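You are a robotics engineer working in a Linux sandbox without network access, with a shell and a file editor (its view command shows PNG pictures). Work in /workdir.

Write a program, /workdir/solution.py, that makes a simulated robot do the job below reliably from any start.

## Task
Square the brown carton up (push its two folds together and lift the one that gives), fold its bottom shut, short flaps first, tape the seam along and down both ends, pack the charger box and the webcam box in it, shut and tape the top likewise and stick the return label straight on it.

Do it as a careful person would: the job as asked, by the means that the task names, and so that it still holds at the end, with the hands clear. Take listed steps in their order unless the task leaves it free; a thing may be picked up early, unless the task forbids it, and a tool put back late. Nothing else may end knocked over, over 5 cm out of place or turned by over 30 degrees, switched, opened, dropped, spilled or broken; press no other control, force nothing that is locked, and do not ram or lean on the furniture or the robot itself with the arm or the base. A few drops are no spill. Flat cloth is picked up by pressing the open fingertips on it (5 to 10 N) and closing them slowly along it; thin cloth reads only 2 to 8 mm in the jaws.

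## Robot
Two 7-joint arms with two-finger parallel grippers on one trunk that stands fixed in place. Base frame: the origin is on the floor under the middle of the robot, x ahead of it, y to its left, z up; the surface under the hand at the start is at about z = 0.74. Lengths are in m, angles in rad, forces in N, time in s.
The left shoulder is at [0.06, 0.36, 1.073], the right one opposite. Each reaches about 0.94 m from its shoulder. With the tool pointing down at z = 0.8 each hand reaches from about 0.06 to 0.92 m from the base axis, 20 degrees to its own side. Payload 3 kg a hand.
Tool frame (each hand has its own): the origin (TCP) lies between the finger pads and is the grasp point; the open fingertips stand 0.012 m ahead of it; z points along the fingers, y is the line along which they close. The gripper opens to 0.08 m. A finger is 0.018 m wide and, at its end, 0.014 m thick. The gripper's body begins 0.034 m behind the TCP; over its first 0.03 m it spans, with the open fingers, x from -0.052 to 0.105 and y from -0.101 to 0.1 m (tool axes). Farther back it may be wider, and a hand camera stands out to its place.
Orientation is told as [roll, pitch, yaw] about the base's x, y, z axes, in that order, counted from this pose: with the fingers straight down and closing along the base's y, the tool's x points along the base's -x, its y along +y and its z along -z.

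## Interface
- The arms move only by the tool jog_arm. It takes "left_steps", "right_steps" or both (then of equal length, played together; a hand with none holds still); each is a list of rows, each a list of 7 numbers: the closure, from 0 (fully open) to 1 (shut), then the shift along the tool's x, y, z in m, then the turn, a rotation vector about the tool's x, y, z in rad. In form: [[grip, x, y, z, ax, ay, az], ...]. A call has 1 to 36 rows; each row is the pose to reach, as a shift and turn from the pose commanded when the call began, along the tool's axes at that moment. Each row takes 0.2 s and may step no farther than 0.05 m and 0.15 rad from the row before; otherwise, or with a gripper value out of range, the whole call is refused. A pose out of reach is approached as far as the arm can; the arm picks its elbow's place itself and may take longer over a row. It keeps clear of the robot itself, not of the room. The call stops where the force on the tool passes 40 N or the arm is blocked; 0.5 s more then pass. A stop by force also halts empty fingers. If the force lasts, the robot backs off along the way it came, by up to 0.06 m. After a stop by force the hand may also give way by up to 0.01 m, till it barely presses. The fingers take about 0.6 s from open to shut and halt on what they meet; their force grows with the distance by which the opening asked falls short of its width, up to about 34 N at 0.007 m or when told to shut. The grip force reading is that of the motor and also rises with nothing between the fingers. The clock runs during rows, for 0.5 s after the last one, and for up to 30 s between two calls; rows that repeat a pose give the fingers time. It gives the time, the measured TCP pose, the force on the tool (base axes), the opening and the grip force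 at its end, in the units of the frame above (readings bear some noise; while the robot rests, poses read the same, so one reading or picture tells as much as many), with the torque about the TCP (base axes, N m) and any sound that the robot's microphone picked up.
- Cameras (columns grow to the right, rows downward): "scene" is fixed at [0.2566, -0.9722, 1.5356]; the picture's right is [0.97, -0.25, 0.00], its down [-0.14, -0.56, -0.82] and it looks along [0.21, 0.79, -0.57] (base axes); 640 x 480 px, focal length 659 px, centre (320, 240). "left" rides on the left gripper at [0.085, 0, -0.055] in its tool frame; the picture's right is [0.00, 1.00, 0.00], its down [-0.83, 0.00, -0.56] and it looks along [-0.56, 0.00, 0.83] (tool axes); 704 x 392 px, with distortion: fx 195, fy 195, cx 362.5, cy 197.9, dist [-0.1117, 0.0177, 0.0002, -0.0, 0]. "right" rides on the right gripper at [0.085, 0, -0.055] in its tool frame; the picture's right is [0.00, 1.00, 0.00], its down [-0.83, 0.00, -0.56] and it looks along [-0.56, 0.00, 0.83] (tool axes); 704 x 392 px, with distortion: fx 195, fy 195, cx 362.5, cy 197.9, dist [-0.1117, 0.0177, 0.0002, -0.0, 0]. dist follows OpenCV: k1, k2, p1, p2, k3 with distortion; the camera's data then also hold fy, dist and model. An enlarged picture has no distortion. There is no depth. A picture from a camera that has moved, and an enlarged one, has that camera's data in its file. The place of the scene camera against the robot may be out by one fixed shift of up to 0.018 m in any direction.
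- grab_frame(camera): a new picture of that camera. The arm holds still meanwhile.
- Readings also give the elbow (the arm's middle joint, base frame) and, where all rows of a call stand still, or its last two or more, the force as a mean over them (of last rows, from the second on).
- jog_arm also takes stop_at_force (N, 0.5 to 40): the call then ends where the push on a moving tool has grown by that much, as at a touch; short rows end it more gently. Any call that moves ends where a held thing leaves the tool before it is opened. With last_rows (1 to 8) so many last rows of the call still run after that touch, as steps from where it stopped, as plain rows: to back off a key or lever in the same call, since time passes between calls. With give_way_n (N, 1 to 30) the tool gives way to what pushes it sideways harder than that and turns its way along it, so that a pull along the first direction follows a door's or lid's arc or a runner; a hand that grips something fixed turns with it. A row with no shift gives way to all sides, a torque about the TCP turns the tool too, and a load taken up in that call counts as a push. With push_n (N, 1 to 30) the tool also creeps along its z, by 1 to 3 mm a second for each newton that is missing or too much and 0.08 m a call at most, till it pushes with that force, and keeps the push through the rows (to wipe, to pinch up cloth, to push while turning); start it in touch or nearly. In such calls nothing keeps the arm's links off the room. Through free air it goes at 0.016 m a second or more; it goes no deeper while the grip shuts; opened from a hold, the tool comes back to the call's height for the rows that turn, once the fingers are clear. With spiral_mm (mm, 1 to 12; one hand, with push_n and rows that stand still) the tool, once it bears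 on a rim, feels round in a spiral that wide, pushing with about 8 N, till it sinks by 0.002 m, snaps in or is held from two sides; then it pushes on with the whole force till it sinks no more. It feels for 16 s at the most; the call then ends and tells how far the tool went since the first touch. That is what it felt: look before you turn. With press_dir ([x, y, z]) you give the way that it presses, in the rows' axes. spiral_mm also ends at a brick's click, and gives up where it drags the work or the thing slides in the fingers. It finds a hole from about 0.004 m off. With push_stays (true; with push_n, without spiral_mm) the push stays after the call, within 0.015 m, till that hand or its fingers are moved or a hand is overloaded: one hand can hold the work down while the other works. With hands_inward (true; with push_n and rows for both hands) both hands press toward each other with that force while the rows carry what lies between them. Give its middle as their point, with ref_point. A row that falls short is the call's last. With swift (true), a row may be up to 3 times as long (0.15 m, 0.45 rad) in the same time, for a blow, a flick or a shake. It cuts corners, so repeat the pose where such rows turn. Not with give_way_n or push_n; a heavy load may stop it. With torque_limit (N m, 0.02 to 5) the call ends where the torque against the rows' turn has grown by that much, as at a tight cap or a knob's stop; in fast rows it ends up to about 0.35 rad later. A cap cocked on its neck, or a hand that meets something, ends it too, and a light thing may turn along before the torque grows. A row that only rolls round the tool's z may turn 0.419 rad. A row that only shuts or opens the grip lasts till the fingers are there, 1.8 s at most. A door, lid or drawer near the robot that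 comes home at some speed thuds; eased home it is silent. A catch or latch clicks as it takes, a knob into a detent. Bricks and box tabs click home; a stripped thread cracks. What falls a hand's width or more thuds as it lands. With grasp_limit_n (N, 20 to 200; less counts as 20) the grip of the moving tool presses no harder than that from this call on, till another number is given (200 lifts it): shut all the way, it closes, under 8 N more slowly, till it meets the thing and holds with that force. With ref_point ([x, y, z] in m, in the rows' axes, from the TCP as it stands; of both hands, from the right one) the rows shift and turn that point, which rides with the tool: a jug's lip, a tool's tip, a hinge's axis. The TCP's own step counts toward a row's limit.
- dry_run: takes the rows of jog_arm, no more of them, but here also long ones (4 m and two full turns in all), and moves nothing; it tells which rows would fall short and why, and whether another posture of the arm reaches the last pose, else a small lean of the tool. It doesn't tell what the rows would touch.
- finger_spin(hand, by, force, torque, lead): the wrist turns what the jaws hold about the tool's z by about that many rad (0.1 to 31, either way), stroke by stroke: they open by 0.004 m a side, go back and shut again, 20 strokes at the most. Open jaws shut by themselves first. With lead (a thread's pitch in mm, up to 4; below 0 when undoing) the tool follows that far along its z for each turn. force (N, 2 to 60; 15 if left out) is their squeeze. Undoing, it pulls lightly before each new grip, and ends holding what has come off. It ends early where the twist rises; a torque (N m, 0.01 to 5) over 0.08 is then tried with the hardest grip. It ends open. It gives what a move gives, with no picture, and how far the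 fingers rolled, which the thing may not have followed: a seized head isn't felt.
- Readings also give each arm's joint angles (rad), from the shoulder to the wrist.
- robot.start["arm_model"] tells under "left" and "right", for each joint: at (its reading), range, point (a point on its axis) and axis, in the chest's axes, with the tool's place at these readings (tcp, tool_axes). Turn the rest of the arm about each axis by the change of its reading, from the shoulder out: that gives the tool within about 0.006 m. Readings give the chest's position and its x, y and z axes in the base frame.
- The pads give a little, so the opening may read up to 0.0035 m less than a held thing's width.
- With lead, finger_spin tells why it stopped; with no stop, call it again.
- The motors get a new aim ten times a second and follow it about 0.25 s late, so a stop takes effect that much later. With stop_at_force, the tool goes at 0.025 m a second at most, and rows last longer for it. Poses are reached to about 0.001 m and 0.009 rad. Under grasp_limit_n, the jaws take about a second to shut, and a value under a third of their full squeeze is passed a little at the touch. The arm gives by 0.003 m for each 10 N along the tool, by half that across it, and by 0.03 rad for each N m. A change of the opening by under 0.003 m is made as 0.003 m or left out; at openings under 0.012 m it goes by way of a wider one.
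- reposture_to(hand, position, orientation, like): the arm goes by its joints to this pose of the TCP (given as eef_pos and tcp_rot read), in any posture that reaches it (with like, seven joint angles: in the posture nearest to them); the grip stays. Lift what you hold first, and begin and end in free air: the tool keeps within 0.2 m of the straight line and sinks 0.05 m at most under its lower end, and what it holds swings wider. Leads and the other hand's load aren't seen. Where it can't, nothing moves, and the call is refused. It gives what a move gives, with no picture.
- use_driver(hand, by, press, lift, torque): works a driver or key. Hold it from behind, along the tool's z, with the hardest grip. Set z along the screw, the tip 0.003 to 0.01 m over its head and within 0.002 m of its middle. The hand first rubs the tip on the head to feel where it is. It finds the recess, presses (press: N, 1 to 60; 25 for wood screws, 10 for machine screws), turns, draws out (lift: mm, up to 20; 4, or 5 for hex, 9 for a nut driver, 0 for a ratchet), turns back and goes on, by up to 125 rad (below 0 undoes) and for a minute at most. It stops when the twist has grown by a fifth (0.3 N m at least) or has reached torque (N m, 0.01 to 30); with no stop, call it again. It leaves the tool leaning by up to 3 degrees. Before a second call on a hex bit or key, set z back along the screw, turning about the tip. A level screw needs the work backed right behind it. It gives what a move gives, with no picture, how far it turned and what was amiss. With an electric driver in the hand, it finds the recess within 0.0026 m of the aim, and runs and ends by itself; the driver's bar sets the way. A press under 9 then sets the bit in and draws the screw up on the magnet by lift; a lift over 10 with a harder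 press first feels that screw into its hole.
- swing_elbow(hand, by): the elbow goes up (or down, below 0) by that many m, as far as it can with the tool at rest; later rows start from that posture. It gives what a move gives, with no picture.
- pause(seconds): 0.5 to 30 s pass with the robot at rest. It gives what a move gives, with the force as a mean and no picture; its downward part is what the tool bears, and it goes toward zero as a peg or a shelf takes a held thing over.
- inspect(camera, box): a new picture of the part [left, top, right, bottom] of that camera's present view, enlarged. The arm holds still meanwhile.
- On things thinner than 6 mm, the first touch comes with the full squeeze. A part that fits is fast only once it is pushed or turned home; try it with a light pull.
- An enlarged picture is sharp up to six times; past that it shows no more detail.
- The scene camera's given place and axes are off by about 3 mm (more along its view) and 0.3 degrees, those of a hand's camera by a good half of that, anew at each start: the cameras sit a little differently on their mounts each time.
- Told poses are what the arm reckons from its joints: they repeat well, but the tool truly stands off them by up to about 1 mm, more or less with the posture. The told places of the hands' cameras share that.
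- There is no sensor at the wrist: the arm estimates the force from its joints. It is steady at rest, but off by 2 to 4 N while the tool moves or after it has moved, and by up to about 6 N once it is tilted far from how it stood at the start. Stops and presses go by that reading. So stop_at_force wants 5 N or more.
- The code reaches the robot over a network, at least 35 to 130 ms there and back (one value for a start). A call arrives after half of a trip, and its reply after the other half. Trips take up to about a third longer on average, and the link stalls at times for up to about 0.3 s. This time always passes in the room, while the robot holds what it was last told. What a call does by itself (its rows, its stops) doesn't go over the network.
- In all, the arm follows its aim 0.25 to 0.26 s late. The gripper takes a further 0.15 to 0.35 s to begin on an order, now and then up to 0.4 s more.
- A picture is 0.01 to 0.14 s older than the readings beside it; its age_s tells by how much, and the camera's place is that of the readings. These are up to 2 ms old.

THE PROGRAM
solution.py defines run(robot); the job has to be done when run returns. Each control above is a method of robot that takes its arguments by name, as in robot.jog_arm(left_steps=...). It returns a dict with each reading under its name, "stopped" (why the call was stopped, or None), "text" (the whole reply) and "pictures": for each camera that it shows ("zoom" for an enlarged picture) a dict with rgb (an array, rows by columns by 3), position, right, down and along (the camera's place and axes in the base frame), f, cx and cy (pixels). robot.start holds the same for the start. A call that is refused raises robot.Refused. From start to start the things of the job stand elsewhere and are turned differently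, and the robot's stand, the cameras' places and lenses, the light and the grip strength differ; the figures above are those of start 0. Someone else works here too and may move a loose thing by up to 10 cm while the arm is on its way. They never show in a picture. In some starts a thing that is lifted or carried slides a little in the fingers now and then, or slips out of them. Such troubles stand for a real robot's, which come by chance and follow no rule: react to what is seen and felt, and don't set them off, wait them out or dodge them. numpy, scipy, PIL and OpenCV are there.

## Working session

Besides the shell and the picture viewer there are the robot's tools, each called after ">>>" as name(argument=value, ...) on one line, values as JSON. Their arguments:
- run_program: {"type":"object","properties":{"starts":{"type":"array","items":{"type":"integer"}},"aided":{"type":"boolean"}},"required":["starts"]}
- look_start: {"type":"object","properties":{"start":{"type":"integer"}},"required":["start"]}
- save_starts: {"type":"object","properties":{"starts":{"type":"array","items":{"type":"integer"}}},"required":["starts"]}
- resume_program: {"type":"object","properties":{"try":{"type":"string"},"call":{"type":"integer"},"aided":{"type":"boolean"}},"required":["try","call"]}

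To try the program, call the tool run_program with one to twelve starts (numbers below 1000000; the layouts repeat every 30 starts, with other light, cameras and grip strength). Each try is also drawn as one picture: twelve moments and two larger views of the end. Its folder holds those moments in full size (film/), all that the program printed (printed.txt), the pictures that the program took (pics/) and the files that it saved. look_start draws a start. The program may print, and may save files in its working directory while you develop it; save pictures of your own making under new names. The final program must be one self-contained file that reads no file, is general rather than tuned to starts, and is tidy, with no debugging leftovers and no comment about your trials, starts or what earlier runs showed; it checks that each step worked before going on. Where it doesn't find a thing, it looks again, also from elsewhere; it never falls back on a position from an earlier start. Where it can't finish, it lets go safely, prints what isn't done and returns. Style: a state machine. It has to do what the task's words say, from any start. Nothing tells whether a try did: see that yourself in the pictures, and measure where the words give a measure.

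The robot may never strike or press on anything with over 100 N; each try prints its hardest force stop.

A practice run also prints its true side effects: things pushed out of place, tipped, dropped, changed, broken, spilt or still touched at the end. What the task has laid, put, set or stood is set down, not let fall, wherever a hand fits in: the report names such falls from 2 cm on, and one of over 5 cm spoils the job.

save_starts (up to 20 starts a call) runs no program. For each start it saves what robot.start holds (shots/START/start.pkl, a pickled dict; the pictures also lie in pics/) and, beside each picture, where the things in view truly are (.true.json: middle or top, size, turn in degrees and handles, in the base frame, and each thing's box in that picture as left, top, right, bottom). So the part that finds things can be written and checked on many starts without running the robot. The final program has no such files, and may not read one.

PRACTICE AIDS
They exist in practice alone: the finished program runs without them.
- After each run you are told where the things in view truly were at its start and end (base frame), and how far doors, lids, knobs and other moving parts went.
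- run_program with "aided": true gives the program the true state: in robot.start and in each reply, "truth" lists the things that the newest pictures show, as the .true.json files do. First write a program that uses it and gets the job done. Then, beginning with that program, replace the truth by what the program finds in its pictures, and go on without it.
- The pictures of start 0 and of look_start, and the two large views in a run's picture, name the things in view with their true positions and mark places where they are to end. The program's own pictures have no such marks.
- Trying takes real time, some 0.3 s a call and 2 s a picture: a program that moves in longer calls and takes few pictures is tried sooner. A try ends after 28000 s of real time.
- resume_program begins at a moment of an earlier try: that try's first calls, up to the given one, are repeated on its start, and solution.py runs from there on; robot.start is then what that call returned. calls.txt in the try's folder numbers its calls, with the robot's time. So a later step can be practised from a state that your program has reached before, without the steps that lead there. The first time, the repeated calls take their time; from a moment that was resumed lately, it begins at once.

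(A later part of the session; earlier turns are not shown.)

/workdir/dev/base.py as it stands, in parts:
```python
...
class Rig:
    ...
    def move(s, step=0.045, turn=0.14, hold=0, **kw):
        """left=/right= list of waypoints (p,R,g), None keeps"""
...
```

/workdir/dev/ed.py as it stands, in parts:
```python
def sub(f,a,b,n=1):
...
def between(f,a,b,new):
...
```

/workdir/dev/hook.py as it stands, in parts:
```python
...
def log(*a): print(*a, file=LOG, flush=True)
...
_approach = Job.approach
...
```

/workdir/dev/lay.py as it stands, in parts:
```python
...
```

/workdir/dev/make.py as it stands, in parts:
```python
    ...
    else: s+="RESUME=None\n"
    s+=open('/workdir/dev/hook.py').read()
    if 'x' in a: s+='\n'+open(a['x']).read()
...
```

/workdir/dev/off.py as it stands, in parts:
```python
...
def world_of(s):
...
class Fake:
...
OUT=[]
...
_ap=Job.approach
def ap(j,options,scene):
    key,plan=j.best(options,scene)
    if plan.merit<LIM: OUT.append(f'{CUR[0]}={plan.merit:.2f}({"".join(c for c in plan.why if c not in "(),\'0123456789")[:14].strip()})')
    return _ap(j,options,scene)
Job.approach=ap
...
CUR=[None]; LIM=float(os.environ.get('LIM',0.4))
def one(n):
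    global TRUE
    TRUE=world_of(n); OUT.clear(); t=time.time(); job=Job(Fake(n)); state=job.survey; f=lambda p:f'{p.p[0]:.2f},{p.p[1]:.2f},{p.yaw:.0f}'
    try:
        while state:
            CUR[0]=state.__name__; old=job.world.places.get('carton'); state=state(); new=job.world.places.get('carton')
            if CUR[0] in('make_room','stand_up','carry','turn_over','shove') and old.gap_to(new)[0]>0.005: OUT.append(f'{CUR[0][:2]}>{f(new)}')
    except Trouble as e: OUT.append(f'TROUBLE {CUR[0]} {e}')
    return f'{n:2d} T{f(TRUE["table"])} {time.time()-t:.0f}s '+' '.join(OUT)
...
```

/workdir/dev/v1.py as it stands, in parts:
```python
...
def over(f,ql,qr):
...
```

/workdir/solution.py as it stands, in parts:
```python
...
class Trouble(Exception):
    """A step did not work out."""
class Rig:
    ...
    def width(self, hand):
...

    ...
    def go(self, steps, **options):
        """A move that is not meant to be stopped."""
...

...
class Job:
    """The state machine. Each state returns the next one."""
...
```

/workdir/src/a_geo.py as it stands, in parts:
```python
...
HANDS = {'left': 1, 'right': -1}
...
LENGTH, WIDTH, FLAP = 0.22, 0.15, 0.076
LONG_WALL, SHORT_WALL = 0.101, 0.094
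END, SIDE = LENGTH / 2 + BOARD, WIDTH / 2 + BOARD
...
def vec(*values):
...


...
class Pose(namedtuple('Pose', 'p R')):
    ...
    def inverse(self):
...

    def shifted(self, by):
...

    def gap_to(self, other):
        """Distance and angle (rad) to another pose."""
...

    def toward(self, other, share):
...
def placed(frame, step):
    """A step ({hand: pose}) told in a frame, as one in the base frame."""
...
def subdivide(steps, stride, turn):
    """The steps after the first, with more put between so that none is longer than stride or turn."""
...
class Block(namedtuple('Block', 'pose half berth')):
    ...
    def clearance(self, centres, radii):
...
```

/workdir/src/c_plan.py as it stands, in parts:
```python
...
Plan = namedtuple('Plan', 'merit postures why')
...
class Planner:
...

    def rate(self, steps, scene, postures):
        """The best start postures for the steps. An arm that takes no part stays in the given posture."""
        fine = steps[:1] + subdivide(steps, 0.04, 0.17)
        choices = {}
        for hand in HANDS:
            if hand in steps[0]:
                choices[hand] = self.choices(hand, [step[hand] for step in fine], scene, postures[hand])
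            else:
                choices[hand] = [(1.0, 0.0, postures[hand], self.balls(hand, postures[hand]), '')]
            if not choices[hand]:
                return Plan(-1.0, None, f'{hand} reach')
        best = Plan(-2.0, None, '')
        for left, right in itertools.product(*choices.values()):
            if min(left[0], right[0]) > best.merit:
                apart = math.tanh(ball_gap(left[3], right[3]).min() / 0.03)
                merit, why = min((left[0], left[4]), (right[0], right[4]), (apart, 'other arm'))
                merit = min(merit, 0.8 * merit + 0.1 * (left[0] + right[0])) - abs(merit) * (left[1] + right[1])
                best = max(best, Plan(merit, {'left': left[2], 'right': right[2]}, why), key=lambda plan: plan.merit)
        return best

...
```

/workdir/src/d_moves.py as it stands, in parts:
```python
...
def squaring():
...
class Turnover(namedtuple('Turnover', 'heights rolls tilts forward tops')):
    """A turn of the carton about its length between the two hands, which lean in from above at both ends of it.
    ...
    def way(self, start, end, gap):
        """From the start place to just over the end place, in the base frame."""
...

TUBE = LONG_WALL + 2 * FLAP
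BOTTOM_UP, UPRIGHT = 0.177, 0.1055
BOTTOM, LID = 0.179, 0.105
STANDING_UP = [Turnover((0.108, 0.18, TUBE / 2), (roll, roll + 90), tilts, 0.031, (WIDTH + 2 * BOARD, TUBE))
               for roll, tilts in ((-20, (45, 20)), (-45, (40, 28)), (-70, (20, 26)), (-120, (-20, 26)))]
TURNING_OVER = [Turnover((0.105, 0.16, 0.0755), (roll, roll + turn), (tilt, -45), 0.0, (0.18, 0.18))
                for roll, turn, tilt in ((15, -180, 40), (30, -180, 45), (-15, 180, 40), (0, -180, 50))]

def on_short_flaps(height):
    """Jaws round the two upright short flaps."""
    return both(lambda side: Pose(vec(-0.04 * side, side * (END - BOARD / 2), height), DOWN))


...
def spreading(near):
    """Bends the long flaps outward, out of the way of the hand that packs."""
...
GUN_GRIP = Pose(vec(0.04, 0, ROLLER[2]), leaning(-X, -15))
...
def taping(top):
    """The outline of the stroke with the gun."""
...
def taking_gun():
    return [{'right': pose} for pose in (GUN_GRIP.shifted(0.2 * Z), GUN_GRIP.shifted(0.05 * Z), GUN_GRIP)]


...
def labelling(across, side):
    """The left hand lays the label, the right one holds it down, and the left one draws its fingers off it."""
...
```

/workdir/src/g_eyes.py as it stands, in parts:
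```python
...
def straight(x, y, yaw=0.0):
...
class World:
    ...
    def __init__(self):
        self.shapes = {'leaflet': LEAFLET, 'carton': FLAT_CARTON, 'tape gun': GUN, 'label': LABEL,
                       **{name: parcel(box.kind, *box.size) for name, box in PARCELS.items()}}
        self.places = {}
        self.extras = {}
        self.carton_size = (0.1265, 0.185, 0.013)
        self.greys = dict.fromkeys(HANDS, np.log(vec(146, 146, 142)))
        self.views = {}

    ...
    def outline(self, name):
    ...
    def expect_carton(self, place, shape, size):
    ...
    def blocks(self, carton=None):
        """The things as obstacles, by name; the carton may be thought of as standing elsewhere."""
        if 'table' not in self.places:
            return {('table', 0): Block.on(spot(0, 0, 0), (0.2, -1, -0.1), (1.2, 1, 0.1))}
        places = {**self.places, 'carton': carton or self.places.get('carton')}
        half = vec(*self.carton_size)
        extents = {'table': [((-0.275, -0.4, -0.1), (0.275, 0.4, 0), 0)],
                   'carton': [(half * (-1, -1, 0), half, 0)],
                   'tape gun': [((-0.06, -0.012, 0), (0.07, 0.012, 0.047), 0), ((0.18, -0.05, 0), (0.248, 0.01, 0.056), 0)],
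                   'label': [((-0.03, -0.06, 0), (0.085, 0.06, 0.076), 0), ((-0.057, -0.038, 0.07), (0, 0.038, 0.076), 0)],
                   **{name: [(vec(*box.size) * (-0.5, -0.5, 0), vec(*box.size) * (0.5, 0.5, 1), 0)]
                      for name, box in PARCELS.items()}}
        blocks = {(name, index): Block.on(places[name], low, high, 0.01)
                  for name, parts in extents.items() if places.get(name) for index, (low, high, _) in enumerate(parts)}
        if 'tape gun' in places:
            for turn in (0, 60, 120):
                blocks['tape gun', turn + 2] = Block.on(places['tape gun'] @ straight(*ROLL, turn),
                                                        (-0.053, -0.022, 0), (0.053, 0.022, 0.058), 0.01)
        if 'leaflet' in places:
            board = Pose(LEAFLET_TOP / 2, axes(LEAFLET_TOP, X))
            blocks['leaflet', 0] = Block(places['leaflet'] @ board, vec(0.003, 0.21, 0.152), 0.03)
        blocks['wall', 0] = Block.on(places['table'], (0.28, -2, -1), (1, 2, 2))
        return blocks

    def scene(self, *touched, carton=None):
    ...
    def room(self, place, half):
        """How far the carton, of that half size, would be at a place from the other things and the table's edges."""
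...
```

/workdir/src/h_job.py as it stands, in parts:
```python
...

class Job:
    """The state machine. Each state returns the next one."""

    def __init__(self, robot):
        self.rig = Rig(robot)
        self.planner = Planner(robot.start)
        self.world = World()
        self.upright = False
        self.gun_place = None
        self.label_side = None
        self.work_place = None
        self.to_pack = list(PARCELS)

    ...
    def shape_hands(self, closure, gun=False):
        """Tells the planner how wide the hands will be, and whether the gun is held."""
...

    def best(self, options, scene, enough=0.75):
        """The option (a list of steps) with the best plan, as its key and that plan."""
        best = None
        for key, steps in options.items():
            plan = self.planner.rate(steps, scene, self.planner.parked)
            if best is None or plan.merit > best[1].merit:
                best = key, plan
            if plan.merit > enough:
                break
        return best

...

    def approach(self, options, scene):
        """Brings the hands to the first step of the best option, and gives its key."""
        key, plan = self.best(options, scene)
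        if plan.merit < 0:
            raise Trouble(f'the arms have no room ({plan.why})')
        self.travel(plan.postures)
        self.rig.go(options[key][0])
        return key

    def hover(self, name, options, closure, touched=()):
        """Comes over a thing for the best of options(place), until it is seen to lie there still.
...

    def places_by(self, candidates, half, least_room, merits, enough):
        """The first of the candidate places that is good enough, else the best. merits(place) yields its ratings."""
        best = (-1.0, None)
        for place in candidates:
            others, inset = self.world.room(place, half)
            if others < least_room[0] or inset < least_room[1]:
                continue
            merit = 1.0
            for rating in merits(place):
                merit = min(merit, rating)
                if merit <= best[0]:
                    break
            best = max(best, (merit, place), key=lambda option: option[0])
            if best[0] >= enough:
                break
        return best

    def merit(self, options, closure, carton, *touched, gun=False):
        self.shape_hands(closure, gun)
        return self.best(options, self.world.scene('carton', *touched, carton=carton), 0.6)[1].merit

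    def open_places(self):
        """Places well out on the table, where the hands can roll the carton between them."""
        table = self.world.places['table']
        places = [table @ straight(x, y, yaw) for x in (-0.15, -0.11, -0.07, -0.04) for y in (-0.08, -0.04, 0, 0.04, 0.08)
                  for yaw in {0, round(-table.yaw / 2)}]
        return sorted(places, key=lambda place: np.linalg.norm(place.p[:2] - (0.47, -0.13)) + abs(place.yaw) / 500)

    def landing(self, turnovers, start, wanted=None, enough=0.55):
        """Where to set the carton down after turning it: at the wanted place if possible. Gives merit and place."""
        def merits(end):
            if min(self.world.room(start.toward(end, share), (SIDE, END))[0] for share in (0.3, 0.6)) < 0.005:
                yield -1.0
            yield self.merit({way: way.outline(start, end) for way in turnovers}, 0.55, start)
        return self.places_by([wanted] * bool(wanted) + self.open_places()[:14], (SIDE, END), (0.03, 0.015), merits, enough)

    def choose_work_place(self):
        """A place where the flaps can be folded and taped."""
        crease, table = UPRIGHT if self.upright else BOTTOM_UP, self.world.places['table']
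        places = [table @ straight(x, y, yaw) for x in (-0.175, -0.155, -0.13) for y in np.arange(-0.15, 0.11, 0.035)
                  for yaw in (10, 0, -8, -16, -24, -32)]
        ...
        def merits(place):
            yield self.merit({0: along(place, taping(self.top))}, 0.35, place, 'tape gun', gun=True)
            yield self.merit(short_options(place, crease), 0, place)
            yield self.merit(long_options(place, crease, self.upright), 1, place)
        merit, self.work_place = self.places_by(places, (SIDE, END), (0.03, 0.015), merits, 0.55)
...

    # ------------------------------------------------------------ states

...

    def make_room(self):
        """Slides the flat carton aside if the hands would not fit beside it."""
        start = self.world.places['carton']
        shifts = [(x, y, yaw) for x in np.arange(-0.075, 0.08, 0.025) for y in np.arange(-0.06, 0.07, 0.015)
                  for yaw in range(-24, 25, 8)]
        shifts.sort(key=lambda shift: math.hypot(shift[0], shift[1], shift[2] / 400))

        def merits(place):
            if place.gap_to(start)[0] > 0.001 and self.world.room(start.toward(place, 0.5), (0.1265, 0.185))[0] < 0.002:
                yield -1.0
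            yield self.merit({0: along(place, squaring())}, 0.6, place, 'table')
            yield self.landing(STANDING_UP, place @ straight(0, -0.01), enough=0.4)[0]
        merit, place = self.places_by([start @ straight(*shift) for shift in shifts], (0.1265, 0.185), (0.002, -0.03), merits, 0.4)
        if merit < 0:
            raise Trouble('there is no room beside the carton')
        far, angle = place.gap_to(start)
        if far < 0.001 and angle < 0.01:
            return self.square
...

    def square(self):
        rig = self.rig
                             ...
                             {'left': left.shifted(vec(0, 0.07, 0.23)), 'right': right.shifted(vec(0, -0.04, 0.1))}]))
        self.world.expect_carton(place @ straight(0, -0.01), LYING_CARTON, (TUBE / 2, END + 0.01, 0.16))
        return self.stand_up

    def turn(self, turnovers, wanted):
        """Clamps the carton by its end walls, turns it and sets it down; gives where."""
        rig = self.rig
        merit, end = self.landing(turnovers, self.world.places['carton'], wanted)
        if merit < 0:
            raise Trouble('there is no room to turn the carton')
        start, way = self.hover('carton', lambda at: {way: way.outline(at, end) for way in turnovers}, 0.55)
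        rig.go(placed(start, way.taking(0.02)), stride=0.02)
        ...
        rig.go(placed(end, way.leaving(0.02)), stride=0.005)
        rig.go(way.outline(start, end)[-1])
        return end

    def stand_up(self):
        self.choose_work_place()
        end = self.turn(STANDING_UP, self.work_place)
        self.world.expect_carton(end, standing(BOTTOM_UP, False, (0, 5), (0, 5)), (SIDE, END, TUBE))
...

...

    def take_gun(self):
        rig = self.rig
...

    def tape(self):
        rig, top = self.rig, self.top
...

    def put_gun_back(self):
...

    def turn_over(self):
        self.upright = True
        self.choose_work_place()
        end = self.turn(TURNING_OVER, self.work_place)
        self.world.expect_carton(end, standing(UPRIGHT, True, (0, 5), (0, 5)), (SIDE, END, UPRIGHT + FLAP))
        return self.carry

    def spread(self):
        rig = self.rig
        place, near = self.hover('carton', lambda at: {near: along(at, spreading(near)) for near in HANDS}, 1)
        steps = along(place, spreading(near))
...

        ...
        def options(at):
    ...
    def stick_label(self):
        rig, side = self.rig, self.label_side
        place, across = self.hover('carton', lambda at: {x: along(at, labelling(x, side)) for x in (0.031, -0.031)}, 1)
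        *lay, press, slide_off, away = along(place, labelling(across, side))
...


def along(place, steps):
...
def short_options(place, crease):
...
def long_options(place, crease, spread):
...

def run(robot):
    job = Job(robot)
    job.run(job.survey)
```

View /workdir/start0/pics/000_scene.png

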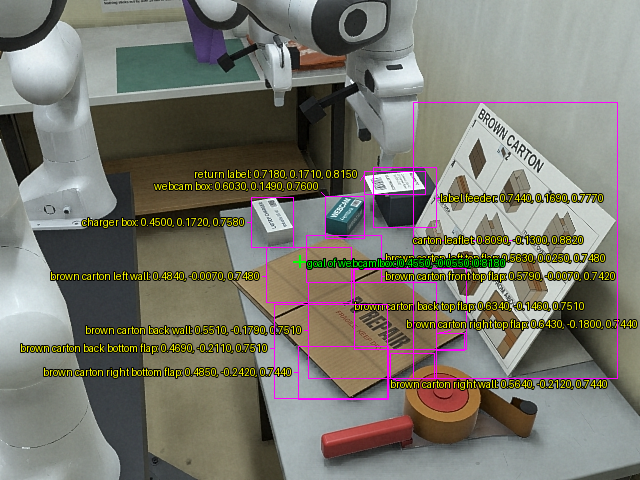

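```bash
cd /workdir; sed -n 312,328p src/h_job.py; OMP_NUM_THREADS=1 PYTHONPATH=dev python - <<'E'
from off import *
f=lambda p:f'{p.p[0]:.2f},{p.p[1]:.2f},{p.yaw:.0f}'
for n in range(30):
    P=world_of(n); T=P['table']
    print(n,'T',f(T),'|',' '.join(k[:3]+' '+f(T.inverse()@v) for k,v in P.items() if k not in('table','leaflet')))
E
```

```text
        stroke.up_the_first_end()
        stroke.along_the_seam()
        stroke.down_the_second_end()
        self.world.expect_carton(stroke.place, standing(self.crease, self.upright, (90, 1), (90, 1)), (SIDE, END, top))
        return self.put_gun_back

    def put_gun_back(self):
        rig = self.rig
        over, near, grip = steps = along(self.gun_place, taking_gun())
        self.shape_hands(0.35, gun=True)
        self.approach({0: steps}, self.world.scene('table'))
        rig.go(near)
        rig.move(grip, stride=0.005, stop_at_force=10)
        rig.grip(0.3, 'right')
        rig.go(over)
        self.world.places['tape gun'], self.gun_place = self.gun_place, None
        return self.take_label if self.upright else self.turn_overTraceback (most recent call last):
  File "<stdin>", line 1, in <module>
  File "/workdir/dev/off.py", line 5, in <module>
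    exec(''.join(open(f).read() for f in sorted(glob.glob('/workdir/src/*.py'))))
    ~~~~^^^^^^^^^^^^^^^^^^^^^^^^^^^^^^^^^^^^^^^^^^^^^^^^^^^^^^^^^^^^^^^^^^^^^^^^^
  File "<string>", line 14, in <module>
ModuleNotFoundError: No module named 'cv2'
```

```bash
cd /workdir; echo $PYTHONPATH; OMP_NUM_THREADS=1 python - <<'E'
import sys; sys.path.insert(0,'dev')
from off import *
f=lambda p:f'{p.p[0]:.2f},{p.p[1]:.2f},{p.yaw:.0f}'
for n in range(30):
    P=world_of(n); T=P['table']
    print(n,'T',f(T),'|',' '.join(k[:3]+' '+f(T.inverse()@P[k]) for k in ('carton','tape gun','charger box','webcam box','label')))
E
```

```text
0 T 0.62,-0.13,0 | car -0.10,0.02,21 tap -0.16,-0.32,2 cha -0.17,0.30,96 web -0.02,0.28,50 lab 0.09,0.30,-4
1 T 0.56,-0.24,0 | car -0.05,0.02,-2 tap -0.16,-0.32,2 cha -0.17,0.30,-104 web 0.01,0.31,10 lab 0.14,0.33,-11
2 T 0.52,-0.23,0 | car -0.10,0.00,0 tap -0.16,-0.32,2 cha -0.21,0.30,16 web -0.05,0.28,136 lab 0.08,0.32,0
3 T 0.57,-0.08,0 | car -0.08,-0.01,-11 tap -0.16,-0.32,2 cha -0.20,0.31,146 web -0.04,0.35,-33 lab 0.08,0.32,0
4 T 0.52,-0.18,-1 | car -0.07,-0.00,-4 tap -0.16,-0.29,8 cha -0.17,0.28,100 web -0.02,0.30,-122 lab 0.10,0.31,5
5 T 0.52,-0.30,2 | car -0.13,0.09,13 tap -0.17,-0.19,-2 cha -0.17,0.37,77 web -0.03,0.38,-175 lab 0.11,0.38,-20
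6 T 0.57,-0.23,1 | car -0.04,0.04,-4 tap -0.16,-0.32,2 cha -0.21,0.29,70 web -0.08,0.31,20 lab 0.06,0.30,4
7 T 0.62,-0.08,-1 | car -0.13,-0.03,6 tap -0.17,-0.29,-7 cha -0.19,0.25,-160 web -0.01,0.29,-48 lab 0.13,0.30,8
8 T 0.57,-0.18,0 | car -0.04,-0.01,-1 tap -0.15,-0.32,4 cha -0.20,0.28,99 web -0.01,0.30,-100 lab 0.13,0.29,-1
9 T 0.52,-0.13,0 | car -0.09,-0.01,-6 tap -0.16,-0.32,2 cha -0.17,0.29,-101 web -0.05,0.32,60 lab 0.08,0.32,0
10 T 0.60,-0.18,0 | car -0.13,-0.03,18 tap -0.11,-0.33,4 cha -0.16,0.32,81 web -0.01,0.29,-170 lab 0.11,0.31,3
11 T 0.52,-0.19,1 | car -0.05,-0.00,-6 tap -0.18,-0.30,2 cha -0.16,0.28,41 web -0.00,0.28,-95 lab 0.10,0.29,0
12 T 0.57,-0.28,0 | car -0.08,0.05,-7 tap -0.16,-0.32,2 cha -0.19,0.41,-172 web -0.14,0.30,145 lab -0.01,0.36,12
13 T 0.57,-0.23,0 | car -0.10,0.00,0 tap -0.16,-0.32,2 cha -0.18,0.26,169 web -0.02,0.25,-90 lab 0.08,0.32,0
14 T 0.57,-0.18,1 | car -0.10,0.04,16 tap -0.18,-0.26,-3 cha -0.19,0.29,-172 web -0.01,0.33,95 lab 0.12,0.34,5
15 T 0.52,-0.15,-2 | car -0.07,-0.06,3 tap -0.16,-0.32,2 cha -0.16,0.28,51 web -0.04,0.22,93 lab 0.03,0.29,2
16 T 0.57,-0.13,-0 | car -0.10,-0.00,0 tap -0.16,-0.32,3 cha -0.19,0.29,94 web -0.08,0.33,107 lab 0.08,0.31,-1
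17 T 0.53,-0.13,-1 | car -0.14,-0.01,2 tap -0.18,-0.31,5 cha -0.14,0.29,-78 web -0.05,0.27,80 lab 0.09,0.29,13
18 T 0.52,-0.13,0 | car -0.10,0.00,0 tap -0.16,-0.32,2 cha -0.20,0.33,-96 web -0.09,0.37,-172 lab 0.08,0.32,0
19 T 0.51,-0.09,1 | car -0.10,0.02,-11 tap -0.16,-0.32,2 cha -0.19,0.30,-84 web -0.07,0.29,128 lab 0.08,0.30,6
20 T 0.52,-0.18,0 | car -0.12,0.02,11 tap -0.17,-0.28,-9 cha -0.15,0.31,10 web 0.00,0.33,-106 lab 0.14,0.30,10
21 T 0.63,-0.18,-1 | car -0.12,-0.01,-17 tap -0.18,-0.30,-1 cha -0.16,0.31,65 web -0.02,0.28,173 lab 0.12,0.31,9
22 T 0.57,-0.18,0 | car -0.11,-0.02,6 tap -0.16,-0.32,2 cha -0.17,0.29,91 web -0.05,0.32,156 lab 0.07,0.30,-4
23 T 0.67,-0.22,-45 | car -0.14,0.01,0 tap -0.17,-0.31,6 cha -0.22,0.31,-95 web -0.12,0.32,176 lab -0.02,0.28,-5
24 T 0.53,-0.12,-1 | car -0.12,-0.01,-10 tap -0.16,-0.30,-8 cha -0.21,0.28,-85 web 0.01,0.26,-38 lab 0.12,0.30,5
25 T 0.49,-0.21,-5 | car -0.11,-0.06,13 tap -0.09,-0.35,5 cha -0.20,0.26,125 web -0.02,0.26,172 lab 0.13,0.30,4
26 T 0.57,-0.23,0 | car -0.10,0.00,0 tap -0.16,-0.32,2 cha -0.09,0.25,-157 web -0.06,0.34,0 lab 0.08,0.32,0
27 T 0.58,-0.14,0 | car -0.10,0.02,23 tap -0.17,-0.28,13 cha -0.24,0.33,86 web -0.14,0.29,-80 lab 0.09,0.31,14
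28 T 0.52,-0.18,0 | car -0.10,-0.01,1 tap -0.18,-0.31,-2 cha -0.20,0.27,-172 web -0.07,0.31,104 lab 0.06,0.30,-9
29 T 0.52,-0.18,0 | car -0.10,0.00,0 tap -0.16,-0.32,2 cha -0.19,0.29,-86 web -0.06,0.31,-57 lab 0.08,0.32,0
```

```bash
cd /workdir; cat dev/ed.py dev/lg.sh dev/tg.sh dev/states.txt; python - <<'E'
import sys; sys.path.insert(0,'dev')
from ed import *
sub('src/d_moves.py','''    return [{'right': pose} for pose in (GUN_GRIP.shifted(0.2 * Z), GUN_GRIP.shifted(0.05 * Z), GUN_GRIP)]''',
'''    return [{'right': GUN_GRIP.shifted(vec(x, 0, z))} for x, z in ((0.06, 0.14), (0, 0.05), (0, 0))]''')
sub('src/d_moves.py','''

def on_short_flaps(height):''','''

def shifting(top):
    """Ways to move the shut carton without turning it over."""
    return [Turnover((top - 0.035, top - 0.02, top - 0.035), (roll, roll), (tilt, tilt), 0.0, (top, top))
            for roll, tilt in ((0, 45), (30, 45), (-30, 45), (180, -50), (150, -50), (210, -50))]


def on_short_flaps(height):''')
E
ls runs | tail -5; cat dev/p5.py | head -60
```

```text
def sub(f,a,b,n=1):
    f='/workdir/'+f; s=open(f).read(); assert s.count(a)>=1,(f,a); assert n==0 or s.count(a)==n,(f,a,s.count(a)); open(f,'w').write(s.replace(a,b))
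def between(f,a,b,new):
    f='/workdir/'+f; s=open(f).read(); i=s.index(a); j=s.index(b,i) if b else len(s); open(f,'w').write(s[:i]+new+s[j:])
#!/bin/bash
# lg.sh [run dir] : state log without moves
d=${1:-$(ls -d /workdir/runs/* | tail -1)}; grep -v '^@\|\] \(jog\|rep\|pau\)\|^  route 1.00\|^    \|^  File' $d/log.txt | sed 's/Turnover(heights=[^)]*), //; s/, forward.*, to / /' | cut -c1-${W:-170}
#!/bin/bash
d=${1:-$(ls -d /workdir/runs/* | tail -1)}; grep '^@' $d/log.txt | sed 's/  */ /g; s/@ //; s/\[ /[/g; s/ \]/]/' | awk '{printf "%s; ", $0} END{print ""}'
survey make_room square stand_up carry fold_short fold_long take_gun tape put_gun_back turn_over spread pack take_label stick_label
043_start16
044_start16
045_start16
046_start16
047_start16
import sys; sys.argv=sys.argv[:1]
exec(open('/workdir/dev/off.py').read().split("if __name__")[0])
PL=Planner(pickle.load(open('/workdir/shots/16/start.pkl','rb'))); PL.tool_balls=dict.fromkeys(HANDS,hand_balls(0.056))
def ab(why): return ''.join(w.strip("('")[0] for w in why.split()[:2])
for n in (4,5,17,23,25,11,7):
    P=world_of(n); w=World(); w.places={k:v for k,v in P.items() if k!='carton'}; g=P['tape gun']; o=f'{n} {g.p[:2]} {g.yaw:.0f} '
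    for lean in (-15,-7,0):
      o+='|'
      for cam in (-1,1):
        G=Pose(vec(0.04,0,ROLLER[2]),leaning(cam*X,-cam*lean))
        for ups in (((0,0),),((0,0.2),(0,0)),((0.06,0.14),(0,0.05),(0,0))):
            r=PL.rate([{'right':g@G.shifted(vec(x,0,z))} for x,z in ups],w.scene('tape gun','table'),PL.parked); o+=f'{r.merit:5.2f}{ab(r.why)}'
    print(o)
```

```bash
cd /workdir; python - <<'E'
import sys; sys.path.insert(0,'dev')
from ed import *
sub('src/g_eyes.py','''        places = {**self.places, 'carton': carton or self.places.get('carton')}
        half = vec(*self.carton_size)
''','''        place, size = carton or (self.places.get('carton'), self.carton_size)
        places, half = {**self.places, 'carton': place}, vec(*size)
''')
sub('src/g_eyes.py','''the carton may be thought of as standing elsewhere."""''','''the carton may be thought of as having another (place, size)."""''')
between('src/h_job.py','    def places_by(','    # ------------------------------------------------------------ states','''    def places_by(self, candidates, half, least_room, merits, enough):
        """The first of the candidate places that is good enough, else the best. merits(place) yields its ratings."""
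        best = (-1.0, None)
        for place in candidates:
            others, inset = self.world.room(place, half)
            if others < least_room[0] or inset < least_room[1]:
                continue
            merit = 0.6 + 15 * inset if least_room[1] > -0.025 else 1.0
            for rating in merits(place) if merit > best[0] else ():
                merit = min(merit, rating)
                if merit <= best[0]:
                    break
            best = max(best, (merit, place), key=lambda option: option[0])
            if best[0] >= enough:
                break
        return best

    def merit(self, options, closure, carton, *touched, gun=False):
        """How well the best of the options goes with the carton at that (place, size)."""
        self.shape_hands(closure, gun)
        return self.best(options, self.world.scene(*touched, carton=carton), 0.6)[1].merit

    def open_places(self):
        """Places well out on the table, where the hands can roll the carton between them."""
        table = self.world.places['table']
        places = [table @ straight(x, y, yaw) for x in (-0.15, -0.11, -0.07, -0.04) for y in (-0.08, -0.04, 0, 0.04, 0.08)
                  for yaw in {0, round(-table.yaw / 2)}]
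        return sorted(places, key=lambda place: np.linalg.norm(place.p[:2] - (0.47, -0.13)) + abs(place.yaw) / 500)

    def turning_merit(self, turnovers, start, end):
        if min(self.world.room(start.toward(end, share), (SIDE, END))[0] for share in (0.3, 0.6)) < 0.005:
            return -1.0
        return self.merit({way: way.outline(start, end) for way in turnovers}, 0.55,
                          (start, (SIDE, END, turnovers[0].tops[0])), 'carton')

    def landing(self, turnovers, start, wanted=None, enough=0.55):
        """Where to set the carton down after turning it: at the wanted place if possible. Gives merit and place."""
        return self.places_by([wanted] * bool(wanted) + self.open_places()[:14], (SIDE, END), (0.03, 0.0),
                              lambda end: [self.turning_merit(turnovers, start, end)], enough)

    def choose_work_place(self):
        """A place where the flaps can be folded and taped."""
        world, crease = self.world, self.crease
        places = [world.places['table'] @ straight(x, y, yaw) for x in (-0.19, -0.173, -0.155, -0.13)
                  for y in np.arange(-0.15, 0.12, 0.035) for yaw in (10, 0, -8, -16, -24, -32, -40)]
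        places.sort(key=lambda place: np.linalg.norm(place.p[:2] - (0.39, -0.16)) + abs(place.yaw + 20) / 250)

        def merits(place):
            carton = place, (SIDE, END, crease + 0.055)
            yield self.merit({0: along(place, taping(self.top))}, 0.35, carton, 'carton', 'tape gun', gun=True)
            yield 1.5 * self.merit({0: along(world.places['tape gun'], taking_gun())}, 0.3, carton, 'tape gun', 'table')
            yield self.merit(short_options(place, crease), 0, carton, 'carton')
            yield self.merit(long_options(place, crease, self.upright), 1, carton, 'carton')
            if self.upright:
                yield self.merit(spreading_options(place), 1, carton, 'carton')
                yield self.merit(labelling_options(place, 1), 1, carton, 'carton')
            else:
                yield self.turning_merit(shifting(BOTTOM), place, place)
        merit, self.work_place = self.places_by(places, (SIDE, END), (0.03, -0.02), merits, 0.5)
        if merit < 0:
            raise Trouble('there is no place to work on the carton')

''')
sub('src/h_job.py',"yield self.merit({0: along(place, squaring())}, 0.6, place, 'table')","yield self.merit({0: along(place, squaring())}, 0.6, (place, self.world.carton_size), 'carton', 'table')")
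sub('src/h_job.py',"place @ straight(0, -0.01), enough=0.4)","place @ straight(0, -0.028), enough=0.4)")
sub('src/h_job.py',"expect_carton(place @ straight(0, -0.01), LYING","expect_carton(place @ straight(0, -0.028), LYING")
sub('src/h_job.py',"lambda at: {near: along(at, spreading(near)) for near in HANDS}, 1)","spreading_options, 1)")
sub('src/h_job.py',"lambda at: {x: along(at, labelling(x, side)) for x in (0.031, -0.031)}, 1)","lambda at: labelling_options(at, side), 1)")
sub('src/h_job.py','''

def run(robot):''','''

def spreading_options(place):
    return {near: along(place, spreading(near)) for near in HANDS}


def labelling_options(place, side):
    return {across: along(place, labelling(across, side)) for across in (0.031, -0.031)}


def run(robot):''')
sub('src/h_job.py','''    def turn(self, turnovers, wanted):
        """Clamps the carton by its end walls, turns it and sets it down; gives where."""
        rig = self.rig
        merit, end = self.landing(turnovers, self.world.places['carton'], wanted)
        if merit < 0:
            raise Trouble('there is no room to turn the carton')
''','''    def turn(self, turnovers, merit, end):
        """Clamps the carton by its end walls, turns it and sets it down at the end place."""
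        rig = self.rig
        if merit < 0:
            raise Trouble('there is no room to turn the carton')
''')
sub('src/h_job.py','''        rig.go(way.outline(start, end)[-1])
        return end
''','''        rig.go(way.outline(start, end)[-1])
        self.world.places['carton'] = end
        return end
''')
sub('src/h_job.py',"end = self.turn(STANDING_UP, self.work_place)","end = self.turn(STANDING_UP, *self.landing(STANDING_UP, self.world.places['carton'], self.work_place))")
sub('src/h_job.py','''        end = self.turn(TURNING_OVER, self.work_place)
''','''        start = self.world.places['carton']
        landing = self.landing(TURNING_OVER, start, self.work_place)
        if landing[0] < 0.35:
            def merits(place):
                yield self.turning_merit(TURNING_OVER, place, place)
                yield self.turning_merit(shifting(BOTTOM), start, place)
            stage = self.places_by(self.open_places(), (SIDE, END), (0.03, 0.0), merits, 0.5)
            if stage[0] > landing[0] + 0.1:
                landing = self.landing(TURNING_OVER, self.turn(shifting(BOTTOM), *stage), self.work_place)
        end = self.turn(TURNING_OVER, *landing)
''')
E
OMP_NUM_THREADS=1 timeout 570 python dev/off.py 0 3 4 5 7 10 23 17 21 27 2>&1 | tail -20
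```

```text
 0 T0.62,-0.13,0 127s st>0.47,-0.13,0 ca>0.47,-0.17,-40 turn_over=0.33(right joint li) tu>0.47,-0.13,0 ca>0.43,-0.21,-8 tape=0.38(other arm)
 3 T0.57,-0.08,0 64s ma>0.50,-0.07,-3 st>0.46,-0.12,0 ca>0.42,-0.12,-24 tu>0.46,-0.04,0 ca>0.40,-0.16,-8
 4 T0.52,-0.18,-1 89s ma>0.46,-0.15,3 square=0.14(right tape gun) stand_up=0.22(left joint lim) st>0.48,-0.22,-1 ca>0.35,-0.15,-17 tu>0.37,-0.14,-1 ca>0.37,-0.19,-9
 5 T0.52,-0.30,2 174s ma>0.46,-0.19,-9 square=0.10(right tape gun) stand_up=0.39(right joint li) st>0.48,-0.23,1 ca>0.39,-0.25,-30 take_gun=0.40(right carton) put_gun_back=0.30(right carton) turn_over=0.15(right joint li) tu>0.36,-0.21,-14 take_label=0.15(left joint lim) stick_label=0.38(right joint li)
 7 T0.62,-0.08,-1 65s ma>0.49,-0.07,5 st>0.47,-0.12,-1 ca>0.47,-0.12,-41 turn_over=0.25(right joint li) tu>0.51,-0.04,-1 ca>0.45,-0.12,-25 take_gun=0.26(right carton) tape=0.06(other arm) put_gun_back=0.16(right carton)
10 T0.60,-0.18,0 198s ma>0.45,-0.21,2 st>0.45,-0.14,0 ca>0.47,-0.16,-40 tu>0.49,-0.14,0 ca>0.43,-0.23,-16
23 T0.67,-0.22,-45 102s ma>0.59,-0.14,-29 square=0.38(left label) st>0.53,-0.14,-22 ca>0.50,-0.11,-53 take_gun=0.30(right joint li) put_gun_back=0.30(right joint li) tu>0.59,-0.08,-22 ca>0.50,-0.11,-45 pack=0.06(left webcam bo) take_gun=0.30(right joint li) put_gun_back=0.30(right joint li)
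17 T0.53,-0.13,-1 72s TROUBLE make_room there is no room beside the carton
21 T0.63,-0.18,-1 71s ma>0.51,-0.18,-18 st>0.48,-0.14,-1 ca>0.47,-0.16,-41 turn_over=0.36(right joint li) tu>0.52,-0.14,-1 ca>0.45,-0.23,-25
27 T0.58,-0.14,0 35s TROUBLE make_room there is no room beside the carton
```

```bash
cd /workdir; cat > dev/p6.py <<'E'
import sys; ARGS=sys.argv[1:]; sys.argv=sys.argv[:1]
exec(open('/workdir/dev/off.py').read().split("if __name__")[0])
def ab(why): return ''.join(w.strip("('")[0] for w in why.split()[:2])
for n in map(int,ARGS):
    job=Job(Fake(n)); w=job.world; w.places=world_of(n); start=w.places['carton']; T=w.places['table']
    print(n, 'room', np.round(w.room(start,(0.1265,0.185)),3))
    for dx in (-0.05,0,0.05,0.1):
        o=f'{dx:5.2f} '
        for dy in (-0.02,0,0.02,0.04):
          o+='|'
          for dyaw in (0,-(T.inverse()@start).yaw):
            place=start@straight(dx,dy,dyaw); job.shape_hands(0.6)
            r=job.best({0:along(place,squaring())},w.scene('carton','table',carton=(place,w.carton_size)))[1]
            o+=f' {w.room(place,(0.1265,0.185))[0]*1000:3.0f}{r.merit:5.2f}{ab(r.why)}'
        print(o)
E
OMP_NUM_THREADS=1 python dev/p6.py 17 27 4 5
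```

```text
17 room [0.02 0.  ]
-0.05 |   2-0.70rt   2-0.62rt|  19 0.25rj  16 0.16rj|  29 0.25rj  32 0.16rj|  10-0.32lc  13-0.68lc
 0.00 |   1-0.80rt  -0-0.79rt|  20-0.74rt  16-0.77rt|  24 0.23rt  29 0.09rt|   8-0.59lc  10-0.40lc
 0.05 |   5-1.02rt   1-1.00rt|  23-0.71rt  19-0.79rt|  26-0.20lw  26-0.21lw|   6-0.98lw   7-0.99lw
 0.10 |   4-1.01rt   6-1.00rt|  12-0.74rt  18-0.64rt|  13-0.15lw  19 0.00lw|   5-0.97lw   3-0.99lw
27 room [ 0.01 -0.01]
-0.05 |  -3-1.01rt  -8-0.79rt|  12-0.81rt   3-0.79rt|   6-0.34rt  14-0.73rt|  -6 0.51rt  14-0.78lw
 0.00 |   2-1.04rt  -5-1.01rt|  14-0.90rt  13-0.75rt|   8-0.86lw  14-0.87lw|  -6-0.86lw  -2-1.03lw
 0.05 |  -4-0.78rt  15-0.79rt|  -1-0.73rt  15-0.55ll|   2-0.99lw  -5-0.49ll|  -8-1.01lw  -9-0.45lw
 0.10 |  -3-0.82rl   7-1.03ll|  -3-0.81rl  -4-1.03ll|   4-1.00lw -20-1.03ll|  -9-1.02lw -20-1.03ll
4 room [0.01 0.07]
-0.05 |  -7-0.79rt  -5-0.85rt|   7-0.79rt   9-0.77rt|   4-0.69lc  13-0.80lc|  -8-0.62lc  -5-0.93lc
 0.00 |  -2-1.03rt -10-1.02rt|   5-0.95rt   9-1.00rt|   6-0.61rt  13-0.55rt| -13 0.11lw  -1-0.28lw
 0.05 |  -9-1.03rt -10-1.03rt|  -3-0.94rt  -3-1.00rt|  -2-0.67rt  -2-0.63rt|  -2-0.73ll  -0-0.86ll
 0.10 | -12-1.03rt -13-0.98rt|   2-1.01ll  -3-0.96rt|   1-1.01ll  -1-0.97ll|  -1-1.01ll  -0-1.00ll
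5 room [ 0.03 -0.02]
-0.05 |   6-0.78rt  -5-0.86oa|  26-0.54rt   3-0.42rt|  16-0.31lc  22-0.66lc|   3-0.99lc   7-1.04lc
 0.00 |  11-0.98rt   1-0.91rt|  28-0.55rt  14-0.79rt|  17-0.88lc  13-0.98lc|  -1-1.00lc  -5-1.01lc
 0.05 |  10-0.96rt   6-0.97rt|  20-0.41rt  18-0.56rt|  14-0.92lc   0 0.54rt|  -4-1.00lc -16-0.51lw
 0.10 |  -1-0.79rt   5-0.74rt|  -0-0.54rt   6 0.01ll|  -2 0.04lw  -9-0.77ll|  -8-0.96lw -16-0.96lw
```

```bash
cd /workdir; python - <<'E'
import sys; sys.path.insert(0,'dev')
from ed import *
sub('src/c_plan.py','''    def rate(self, steps, scene, postures):
        """The best start postures for the steps. An arm that takes no part stays in the given posture."""
        fine = steps[:1] + subdivide(steps, 0.04, 0.17)
        choices = {}
''','''    def hand_merit(self, hand, poses, scene):
        """How clear the hand itself keeps of the blocks, whatever the posture, and of which it is least clear."""
        balls = self.tool_balls[hand]
        centres = np.array([pose @ balls[:, :3] for pose in poses])
        return min([(1.0, hand)] + [(math.tanh(block.clearance(centres, balls[:, 3]).min() / block.berth), f'{hand} {name}')
                                    for name, block in scene.avoided.items()])

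    def rate(self, steps, scene, postures, least=0.0):
        """The best start postures for the steps. An arm that takes no part stays in the given posture.

        No postures are sought where the merit cannot reach `least`.
        """
        fine = steps[:1] + subdivide(steps, 0.04, 0.17)
        merit, why = min(self.hand_merit(hand, [step[hand] for step in fine], scene) for hand in steps[0])
        if merit < least:
            return Plan(min(merit, -0.01), None, why)
        choices = {}
''')
sub('src/c_plan.py','''            if not choices[hand]:
                return Plan(-1.0, None, f'{hand} reach')
''','''            if not choices[hand]:
                return Plan(-1.0, None, f'{hand} reach')
            merit, why = max((choice[0], choice[4]) for choice in choices[hand])
            if merit < least:
                return Plan(min(merit, -0.01), None, why)
''')
sub('src/h_job.py','''    def best(self, options, scene, enough=0.75):
        """The option (a list of steps) with the best plan, as its key and that plan."""
        best = None
        for key, steps in options.items():
            plan = self.planner.rate(steps, scene, self.planner.parked)
            if best is None or plan.merit > best[1].merit:
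                best = key, plan
''','''    def best(self, options, scene, enough=0.75, least=0.0):
        """The option (a list of steps) with the best plan, as its key and that plan."""
        best = None
        for key, steps in options.items():
            plan = self.planner.rate(steps, scene, self.planner.parked, least)
            if best is None or plan.merit > best[1].merit:
                best, least = (key, plan), max(least, plan.merit)
''')
between('src/h_job.py','    def places_by(','    def open_places(','''    def places_by(self, candidates, half, least_room, demands, enough):
        """The first of the candidate places that is good enough, else the best; gives its merit too.

        demands(place) yields what the arms have to do there.
        """
        best = (-1.0, None)
        for place in candidates:
            others, inset = self.world.room(place, half)
            merit = 20 * (inset - least_room[1]) + 0.3
            if others < least_room[0] or inset < least_room[1] or merit <= best[0]:
                continue
            for demand in demands(place):
                merit = min(merit, self.merit(demand, best[0]))
                if merit <= max(best[0], 0):
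                    break
            best = max(best, (merit, place), key=lambda option: option[0])
            if best[0] >= enough:
                break
        return best

    def merit(self, demand, least=0.0):
        self.shape_hands(demand.closure, demand.gun)
        scene = self.world.scene(*demand.touched, carton=demand.carton)
        return demand.weight * self.best(demand.options, scene, 0.6 / demand.weight, max(least, 0) / demand.weight)[1].merit

''')
between('src/h_job.py','    def turning_merit(','    # ------------------------------------------------------------ states','''    def turning(self, turnovers, *moves):
        """The demand to turn the carton over from start to end, for any one of the moves (start, end)."""
        clear = [(start, end) for start, end in moves
                 if min(self.world.room(start.toward(end, share), (SIDE, END))[0] for share in (0.3, 0.6, 1)) > 0.005]
        return Demand({(way, index): way.outline(*move) for index, move in enumerate(clear) for way in turnovers}, 0.55,
                      (moves[0][0], (SIDE, END, turnovers[0].tops[0])))

    def landing(self, turnovers, start, wanted=None):
        """Where to set the carton down after turning it: at the wanted place if possible. Gives merit and place."""
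        return self.places_by([wanted] * bool(wanted) + self.open_places()[:14], (SIDE, END), (0.03, 0.0),
                              lambda end: [self.turning(turnovers, (start, end))], 0.5)

    def squaring_place(self):
        """The nearest place where the hands fit beside the flat carton, and its merit."""
        start = self.world.places['carton']
        shifts = [(x, y, yaw) for x in np.arange(-0.075, 0.11, 0.025) for y in np.arange(-0.06, 0.07, 0.01)
                  for yaw in range(-24, 25, 8)]
        shifts.sort(key=lambda shift: math.hypot(shift[0], shift[1], shift[2] / 400))
        places = [start @ straight(*shift) for shift in shifts]
        places = [place for place in places if self.world.room(start.toward(place, 0.5), FLAT[:2])[0]
                  >= min(0.002, self.world.room(start, FLAT[:2])[0] - 0.001)]

        def demands(place):
            lying = place @ straight(0, LYING_SHIFT)
            yield Demand({0: along(place, squaring())}, 0.6, (place, FLAT), ('carton', 'table'))
            yield self.turning(STANDING_UP, *((lying, end) for end in [lying, *self.open_places()[:3]]))
        return self.places_by(places, FLAT[:2], (0.002, -0.04), demands, 0.4)

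    def working_place(self):
        """A place where the flaps can be folded and taped, and its merit."""
        world, crease = self.world, self.crease
        places = [world.places['table'] @ straight(x, y, yaw) for x in (-0.19, -0.173, -0.155, -0.13)
                  for y in np.arange(-0.15, 0.12, 0.035) for yaw in (10, 0, -8, -16, -24, -32, -40)]
        places.sort(key=lambda place: np.linalg.norm(place.p[:2] - (0.39, -0.16)) + abs(place.yaw + 20) / 250)

        def demands(place):
            carton = place, (SIDE, END, crease + 0.055)
            yield Demand({0: along(place, taping(self.top))}, 0.35, carton, ('carton', 'tape gun'), gun=True)
            yield Demand({0: along(world.places['tape gun'], taking_gun())}, 0.3, carton, ('tape gun', 'table'), weight=1.5)
            yield Demand(short_options(place, crease), 0, carton)
            yield Demand(long_options(place, crease, self.upright), 1, carton)
            if self.upright:
                yield Demand(spreading_options(place), 1, carton)
                yield Demand(labelling_options(place, 1), 1, carton)
            else:
                yield self.turning(shifting(BOTTOM), (place, place))
        return self.places_by(places, (SIDE, END), (0.03, -0.02), demands, 0.5)

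    def choose_work_place(self):
        merit, self.work_place = self.working_place()
        if merit <= 0:
            raise Trouble('there is no place to work on the carton')

''')
between('src/h_job.py','''        start = self.world.places['carton']
        shifts = [(x, y, yaw) for x in np.arange(-0.075, 0.08''','''        far, angle = place.gap_to(start)
        if far < 0.001''','''        start = self.world.places['carton']
        merit, place = self.squaring_place()
        if not self.gun_home and (merit < 0.35 or self.working_place()[0] < 0.35):
            return self.move_gun_aside
        if merit <= 0:
            raise Trouble('there is no room beside the carton')
''')
sub('src/h_job.py','''    def square(self):''','''    def move_gun_aside(self):
        start = self.grasp_gun()
        end = self.beside_home(GUN_LEEWAY)
        self.rig.go([placed(at, {'right': GUN_GRIP.shifted(0.004 * Z)}) for at in (start, end)], stride=0.006)
        self.release_gun(end)
        return self.make_room

    def square(self):''')
between('src/h_job.py','    def take_gun(self):','    def tape(self):','''    def grasp_gun(self):
        rig = self.rig
        place, _ = self.hover('tape gun', lambda at: {0: along(at, taking_gun())}, 0.3, ['table'])
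        _, near, grip = along(place, taking_gun())
        rig.go(near)
        rig.go(grip, stride=0.012)
        rig.grip(1, 'right')
        if not 0.015 < rig.width('right') < 0.027:
            raise Trouble('the tape gun was not gripped')
        self.gun_home = self.gun_home or place
        return self.world.places.pop('tape gun')

    def release_gun(self, place):
        over, near, grip = along(place, taking_gun())
        self.rig.move(grip, stride=0.005, stop_at_force=10)
        self.rig.grip(0.3, 'right')
        self.rig.go([near, over])
        self.world.places['tape gun'] = place

    def beside_home(self, by):
        """The gun's own place, moved that far toward the table's right edge if there is room."""
        table = self.world.places['table']
        return self.gun_home.shifted(-np.clip((table.inverse() @ self.gun_home.p)[1] + 0.355, 0, by) * table.R[:, 1])

    def take_gun(self):
        over, near, _ = along(self.grasp_gun(), taking_gun())
        self.rig.go(near, stride=0.01)
        self.rig.go(over)
        return self.tape

''')
between('src/h_job.py','    def put_gun_back(self):','    def turn_over(self):','''    def put_gun_back(self):
        self.shape_hands(0.35, gun=True)
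        leeways = (0, GUN_LEEWAY / 2, GUN_LEEWAY) if self.upright else (GUN_LEEWAY, 0)
        leeway = self.approach({by: along(self.beside_home(by), taking_gun()) for by in leeways}, self.world.scene('table'), 0.25)
        place = self.beside_home(leeway)
        self.rig.go(placed(place, taking_gun()[1]))
        self.release_gun(place)
        return self.take_label if self.upright else self.turn_over

''')
sub('src/h_job.py','''    def approach(self, options, scene):
        """Brings the hands to the first step of the best option, and gives its key."""
        key, plan = self.best(options, scene)
''','''    def approach(self, options, scene, enough=0.75):
        """Brings the hands to the first step of the best option, and gives its key."""
        key, plan = self.best(options, scene, enough)
''')
sub('src/h_job.py','''            def merits(place):
                yield self.turning_merit(TURNING_OVER, place, place)
                yield self.turning_merit(shifting(BOTTOM), start, place)
            stage = self.places_by(self.open_places(), (SIDE, END), (0.03, 0.0), merits, 0.5)
''','''            def demands(place):
                yield self.turning(TURNING_OVER, (place, place))
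                yield self.turning(shifting(BOTTOM), (start, place))
            stage = self.places_by(self.open_places(), (SIDE, END), (0.03, 0.0), demands, 0.5)
''')
sub('src/h_job.py','''class Job:
''','''GUN_LEEWAY = 0.035
LYING_SHIFT = -0.028

# Something for the arms to do, by any one of its options, with the carton at a (place, size)
Demand = namedtuple('Demand', 'options closure carton touched gun weight', defaults=[('carton',), False, 1.0])


class Job:
''')
sub('src/h_job.py',"place @ straight(0, -0.028), LYING","place @ straight(0, LYING_SHIFT), LYING")
sub('src/h_job.py',"self.gun_place = None","self.gun_home = None")
sub('src/h_job.py',"        best = None\n        for key","        best = (None, Plan(-3.0, None, 'no way'))\n        for key")
sub('src/h_job.py',"if best is None or plan.merit > best[1].merit:","if plan.merit > best[1].merit:")
sub('src/g_eyes.py',"self.carton_size = (0.1265, 0.185, 0.013)","self.carton_size = FLAT")
sub('src/d_moves.py',"TUBE = LONG_WALL + 2 * FLAP\n","TUBE = LONG_WALL + 2 * FLAP\nFLAT = (TUBE / 2, (LENGTH + WIDTH) / 2, 0.013)\n")
sub('dev/off.py','''def ap(j,options,scene):
    key,plan=j.best(options,scene)''','''def ap(j,options,scene,*a):
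    key,plan=j.best(options,scene,*a)''')
sub('dev/off.py',"return _ap(j,options,scene)","return _ap(j,options,scene,*a)")
sub('dev/off.py',"            if CUR[0] in(","            if CUR[0]=='move_gun_aside': OUT.append('GUN')\n            if CUR[0] in(")
sub('dev/hook.py','''def approach(self, options, scene):
    key, plan = self.best(options, scene); log(f'  plan {str(key)[:90]} {plan.merit:.2f} {plan.why}')
    return _approach(self, options, scene)''','''def approach(self, options, scene, *a):
    key, plan = self.best(options, scene, *a); log(f'  plan {str(key)[:90]} {plan.merit:.2f} {plan.why}')
    return _approach(self, options, scene, *a)''')
E
sed -i 's/make_room/make_room move_gun_aside/' dev/states.txt
OMP_NUM_THREADS=1 timeout 570 python dev/off.py 17 27 4 5 7 23 0 10 2>&1 | tail -20
```

```text
17 T0.53,-0.13,-1 17s GUN ma>0.39,-0.12,1 st>0.46,-0.13,-1 ca>0.37,-0.14,-17 TROUBLE take_gun a move was stopped: a hand fell short of its aim
27 T0.58,-0.14,0 65s GUN stand_up=0.16(right tape gun) st>0.47,-0.10,0 ca>0.42,-0.18,-32 tu>0.51,-0.06,0 ca>0.39,-0.18,-8
 4 T0.52,-0.18,-1 43s GUN ma>0.46,-0.17,-5 st>0.48,-0.18,-1 ca>0.39,-0.22,-25 tu>0.41,-0.14,-1 ca>0.37,-0.19,-9
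 5 T0.52,-0.30,2 21s GUN ma>0.44,-0.23,15 TROUBLE stand_up there is no room to turn the carton
 7 T0.62,-0.08,-1 57s ma>0.49,-0.07,5 st>0.47,-0.12,-1 ca>0.47,-0.12,-41 turn_over=0.25(right joint li) tu>0.47,-0.12,-1 ca>0.45,-0.15,-25 take_gun=0.26(right carton) put_gun_back=0.16(right carton)
23 T0.67,-0.22,-45 66s ma>0.57,-0.12,-29 st>0.53,-0.19,-22 ca>0.50,-0.11,-53 take_gun=0.30(right joint li) put_gun_back=0.30(right joint li) tu>0.59,-0.08,-22 ca>0.50,-0.11,-45 pack=0.06(left webcam bo) take_gun=0.30(right joint li) put_gun_back=0.30(right joint li)
 0 T0.62,-0.13,0 34s ma>0.53,-0.13,21 TROUBLE stand_up there is no room to turn the carton
10 T0.60,-0.18,0 91s ma>0.49,-0.18,18 stand_up=0.22(left webcam bo) st>0.45,-0.18,0 ca>0.47,-0.16,-40 tu>0.45,-0.14,0 ca>0.43,-0.23,-16
```

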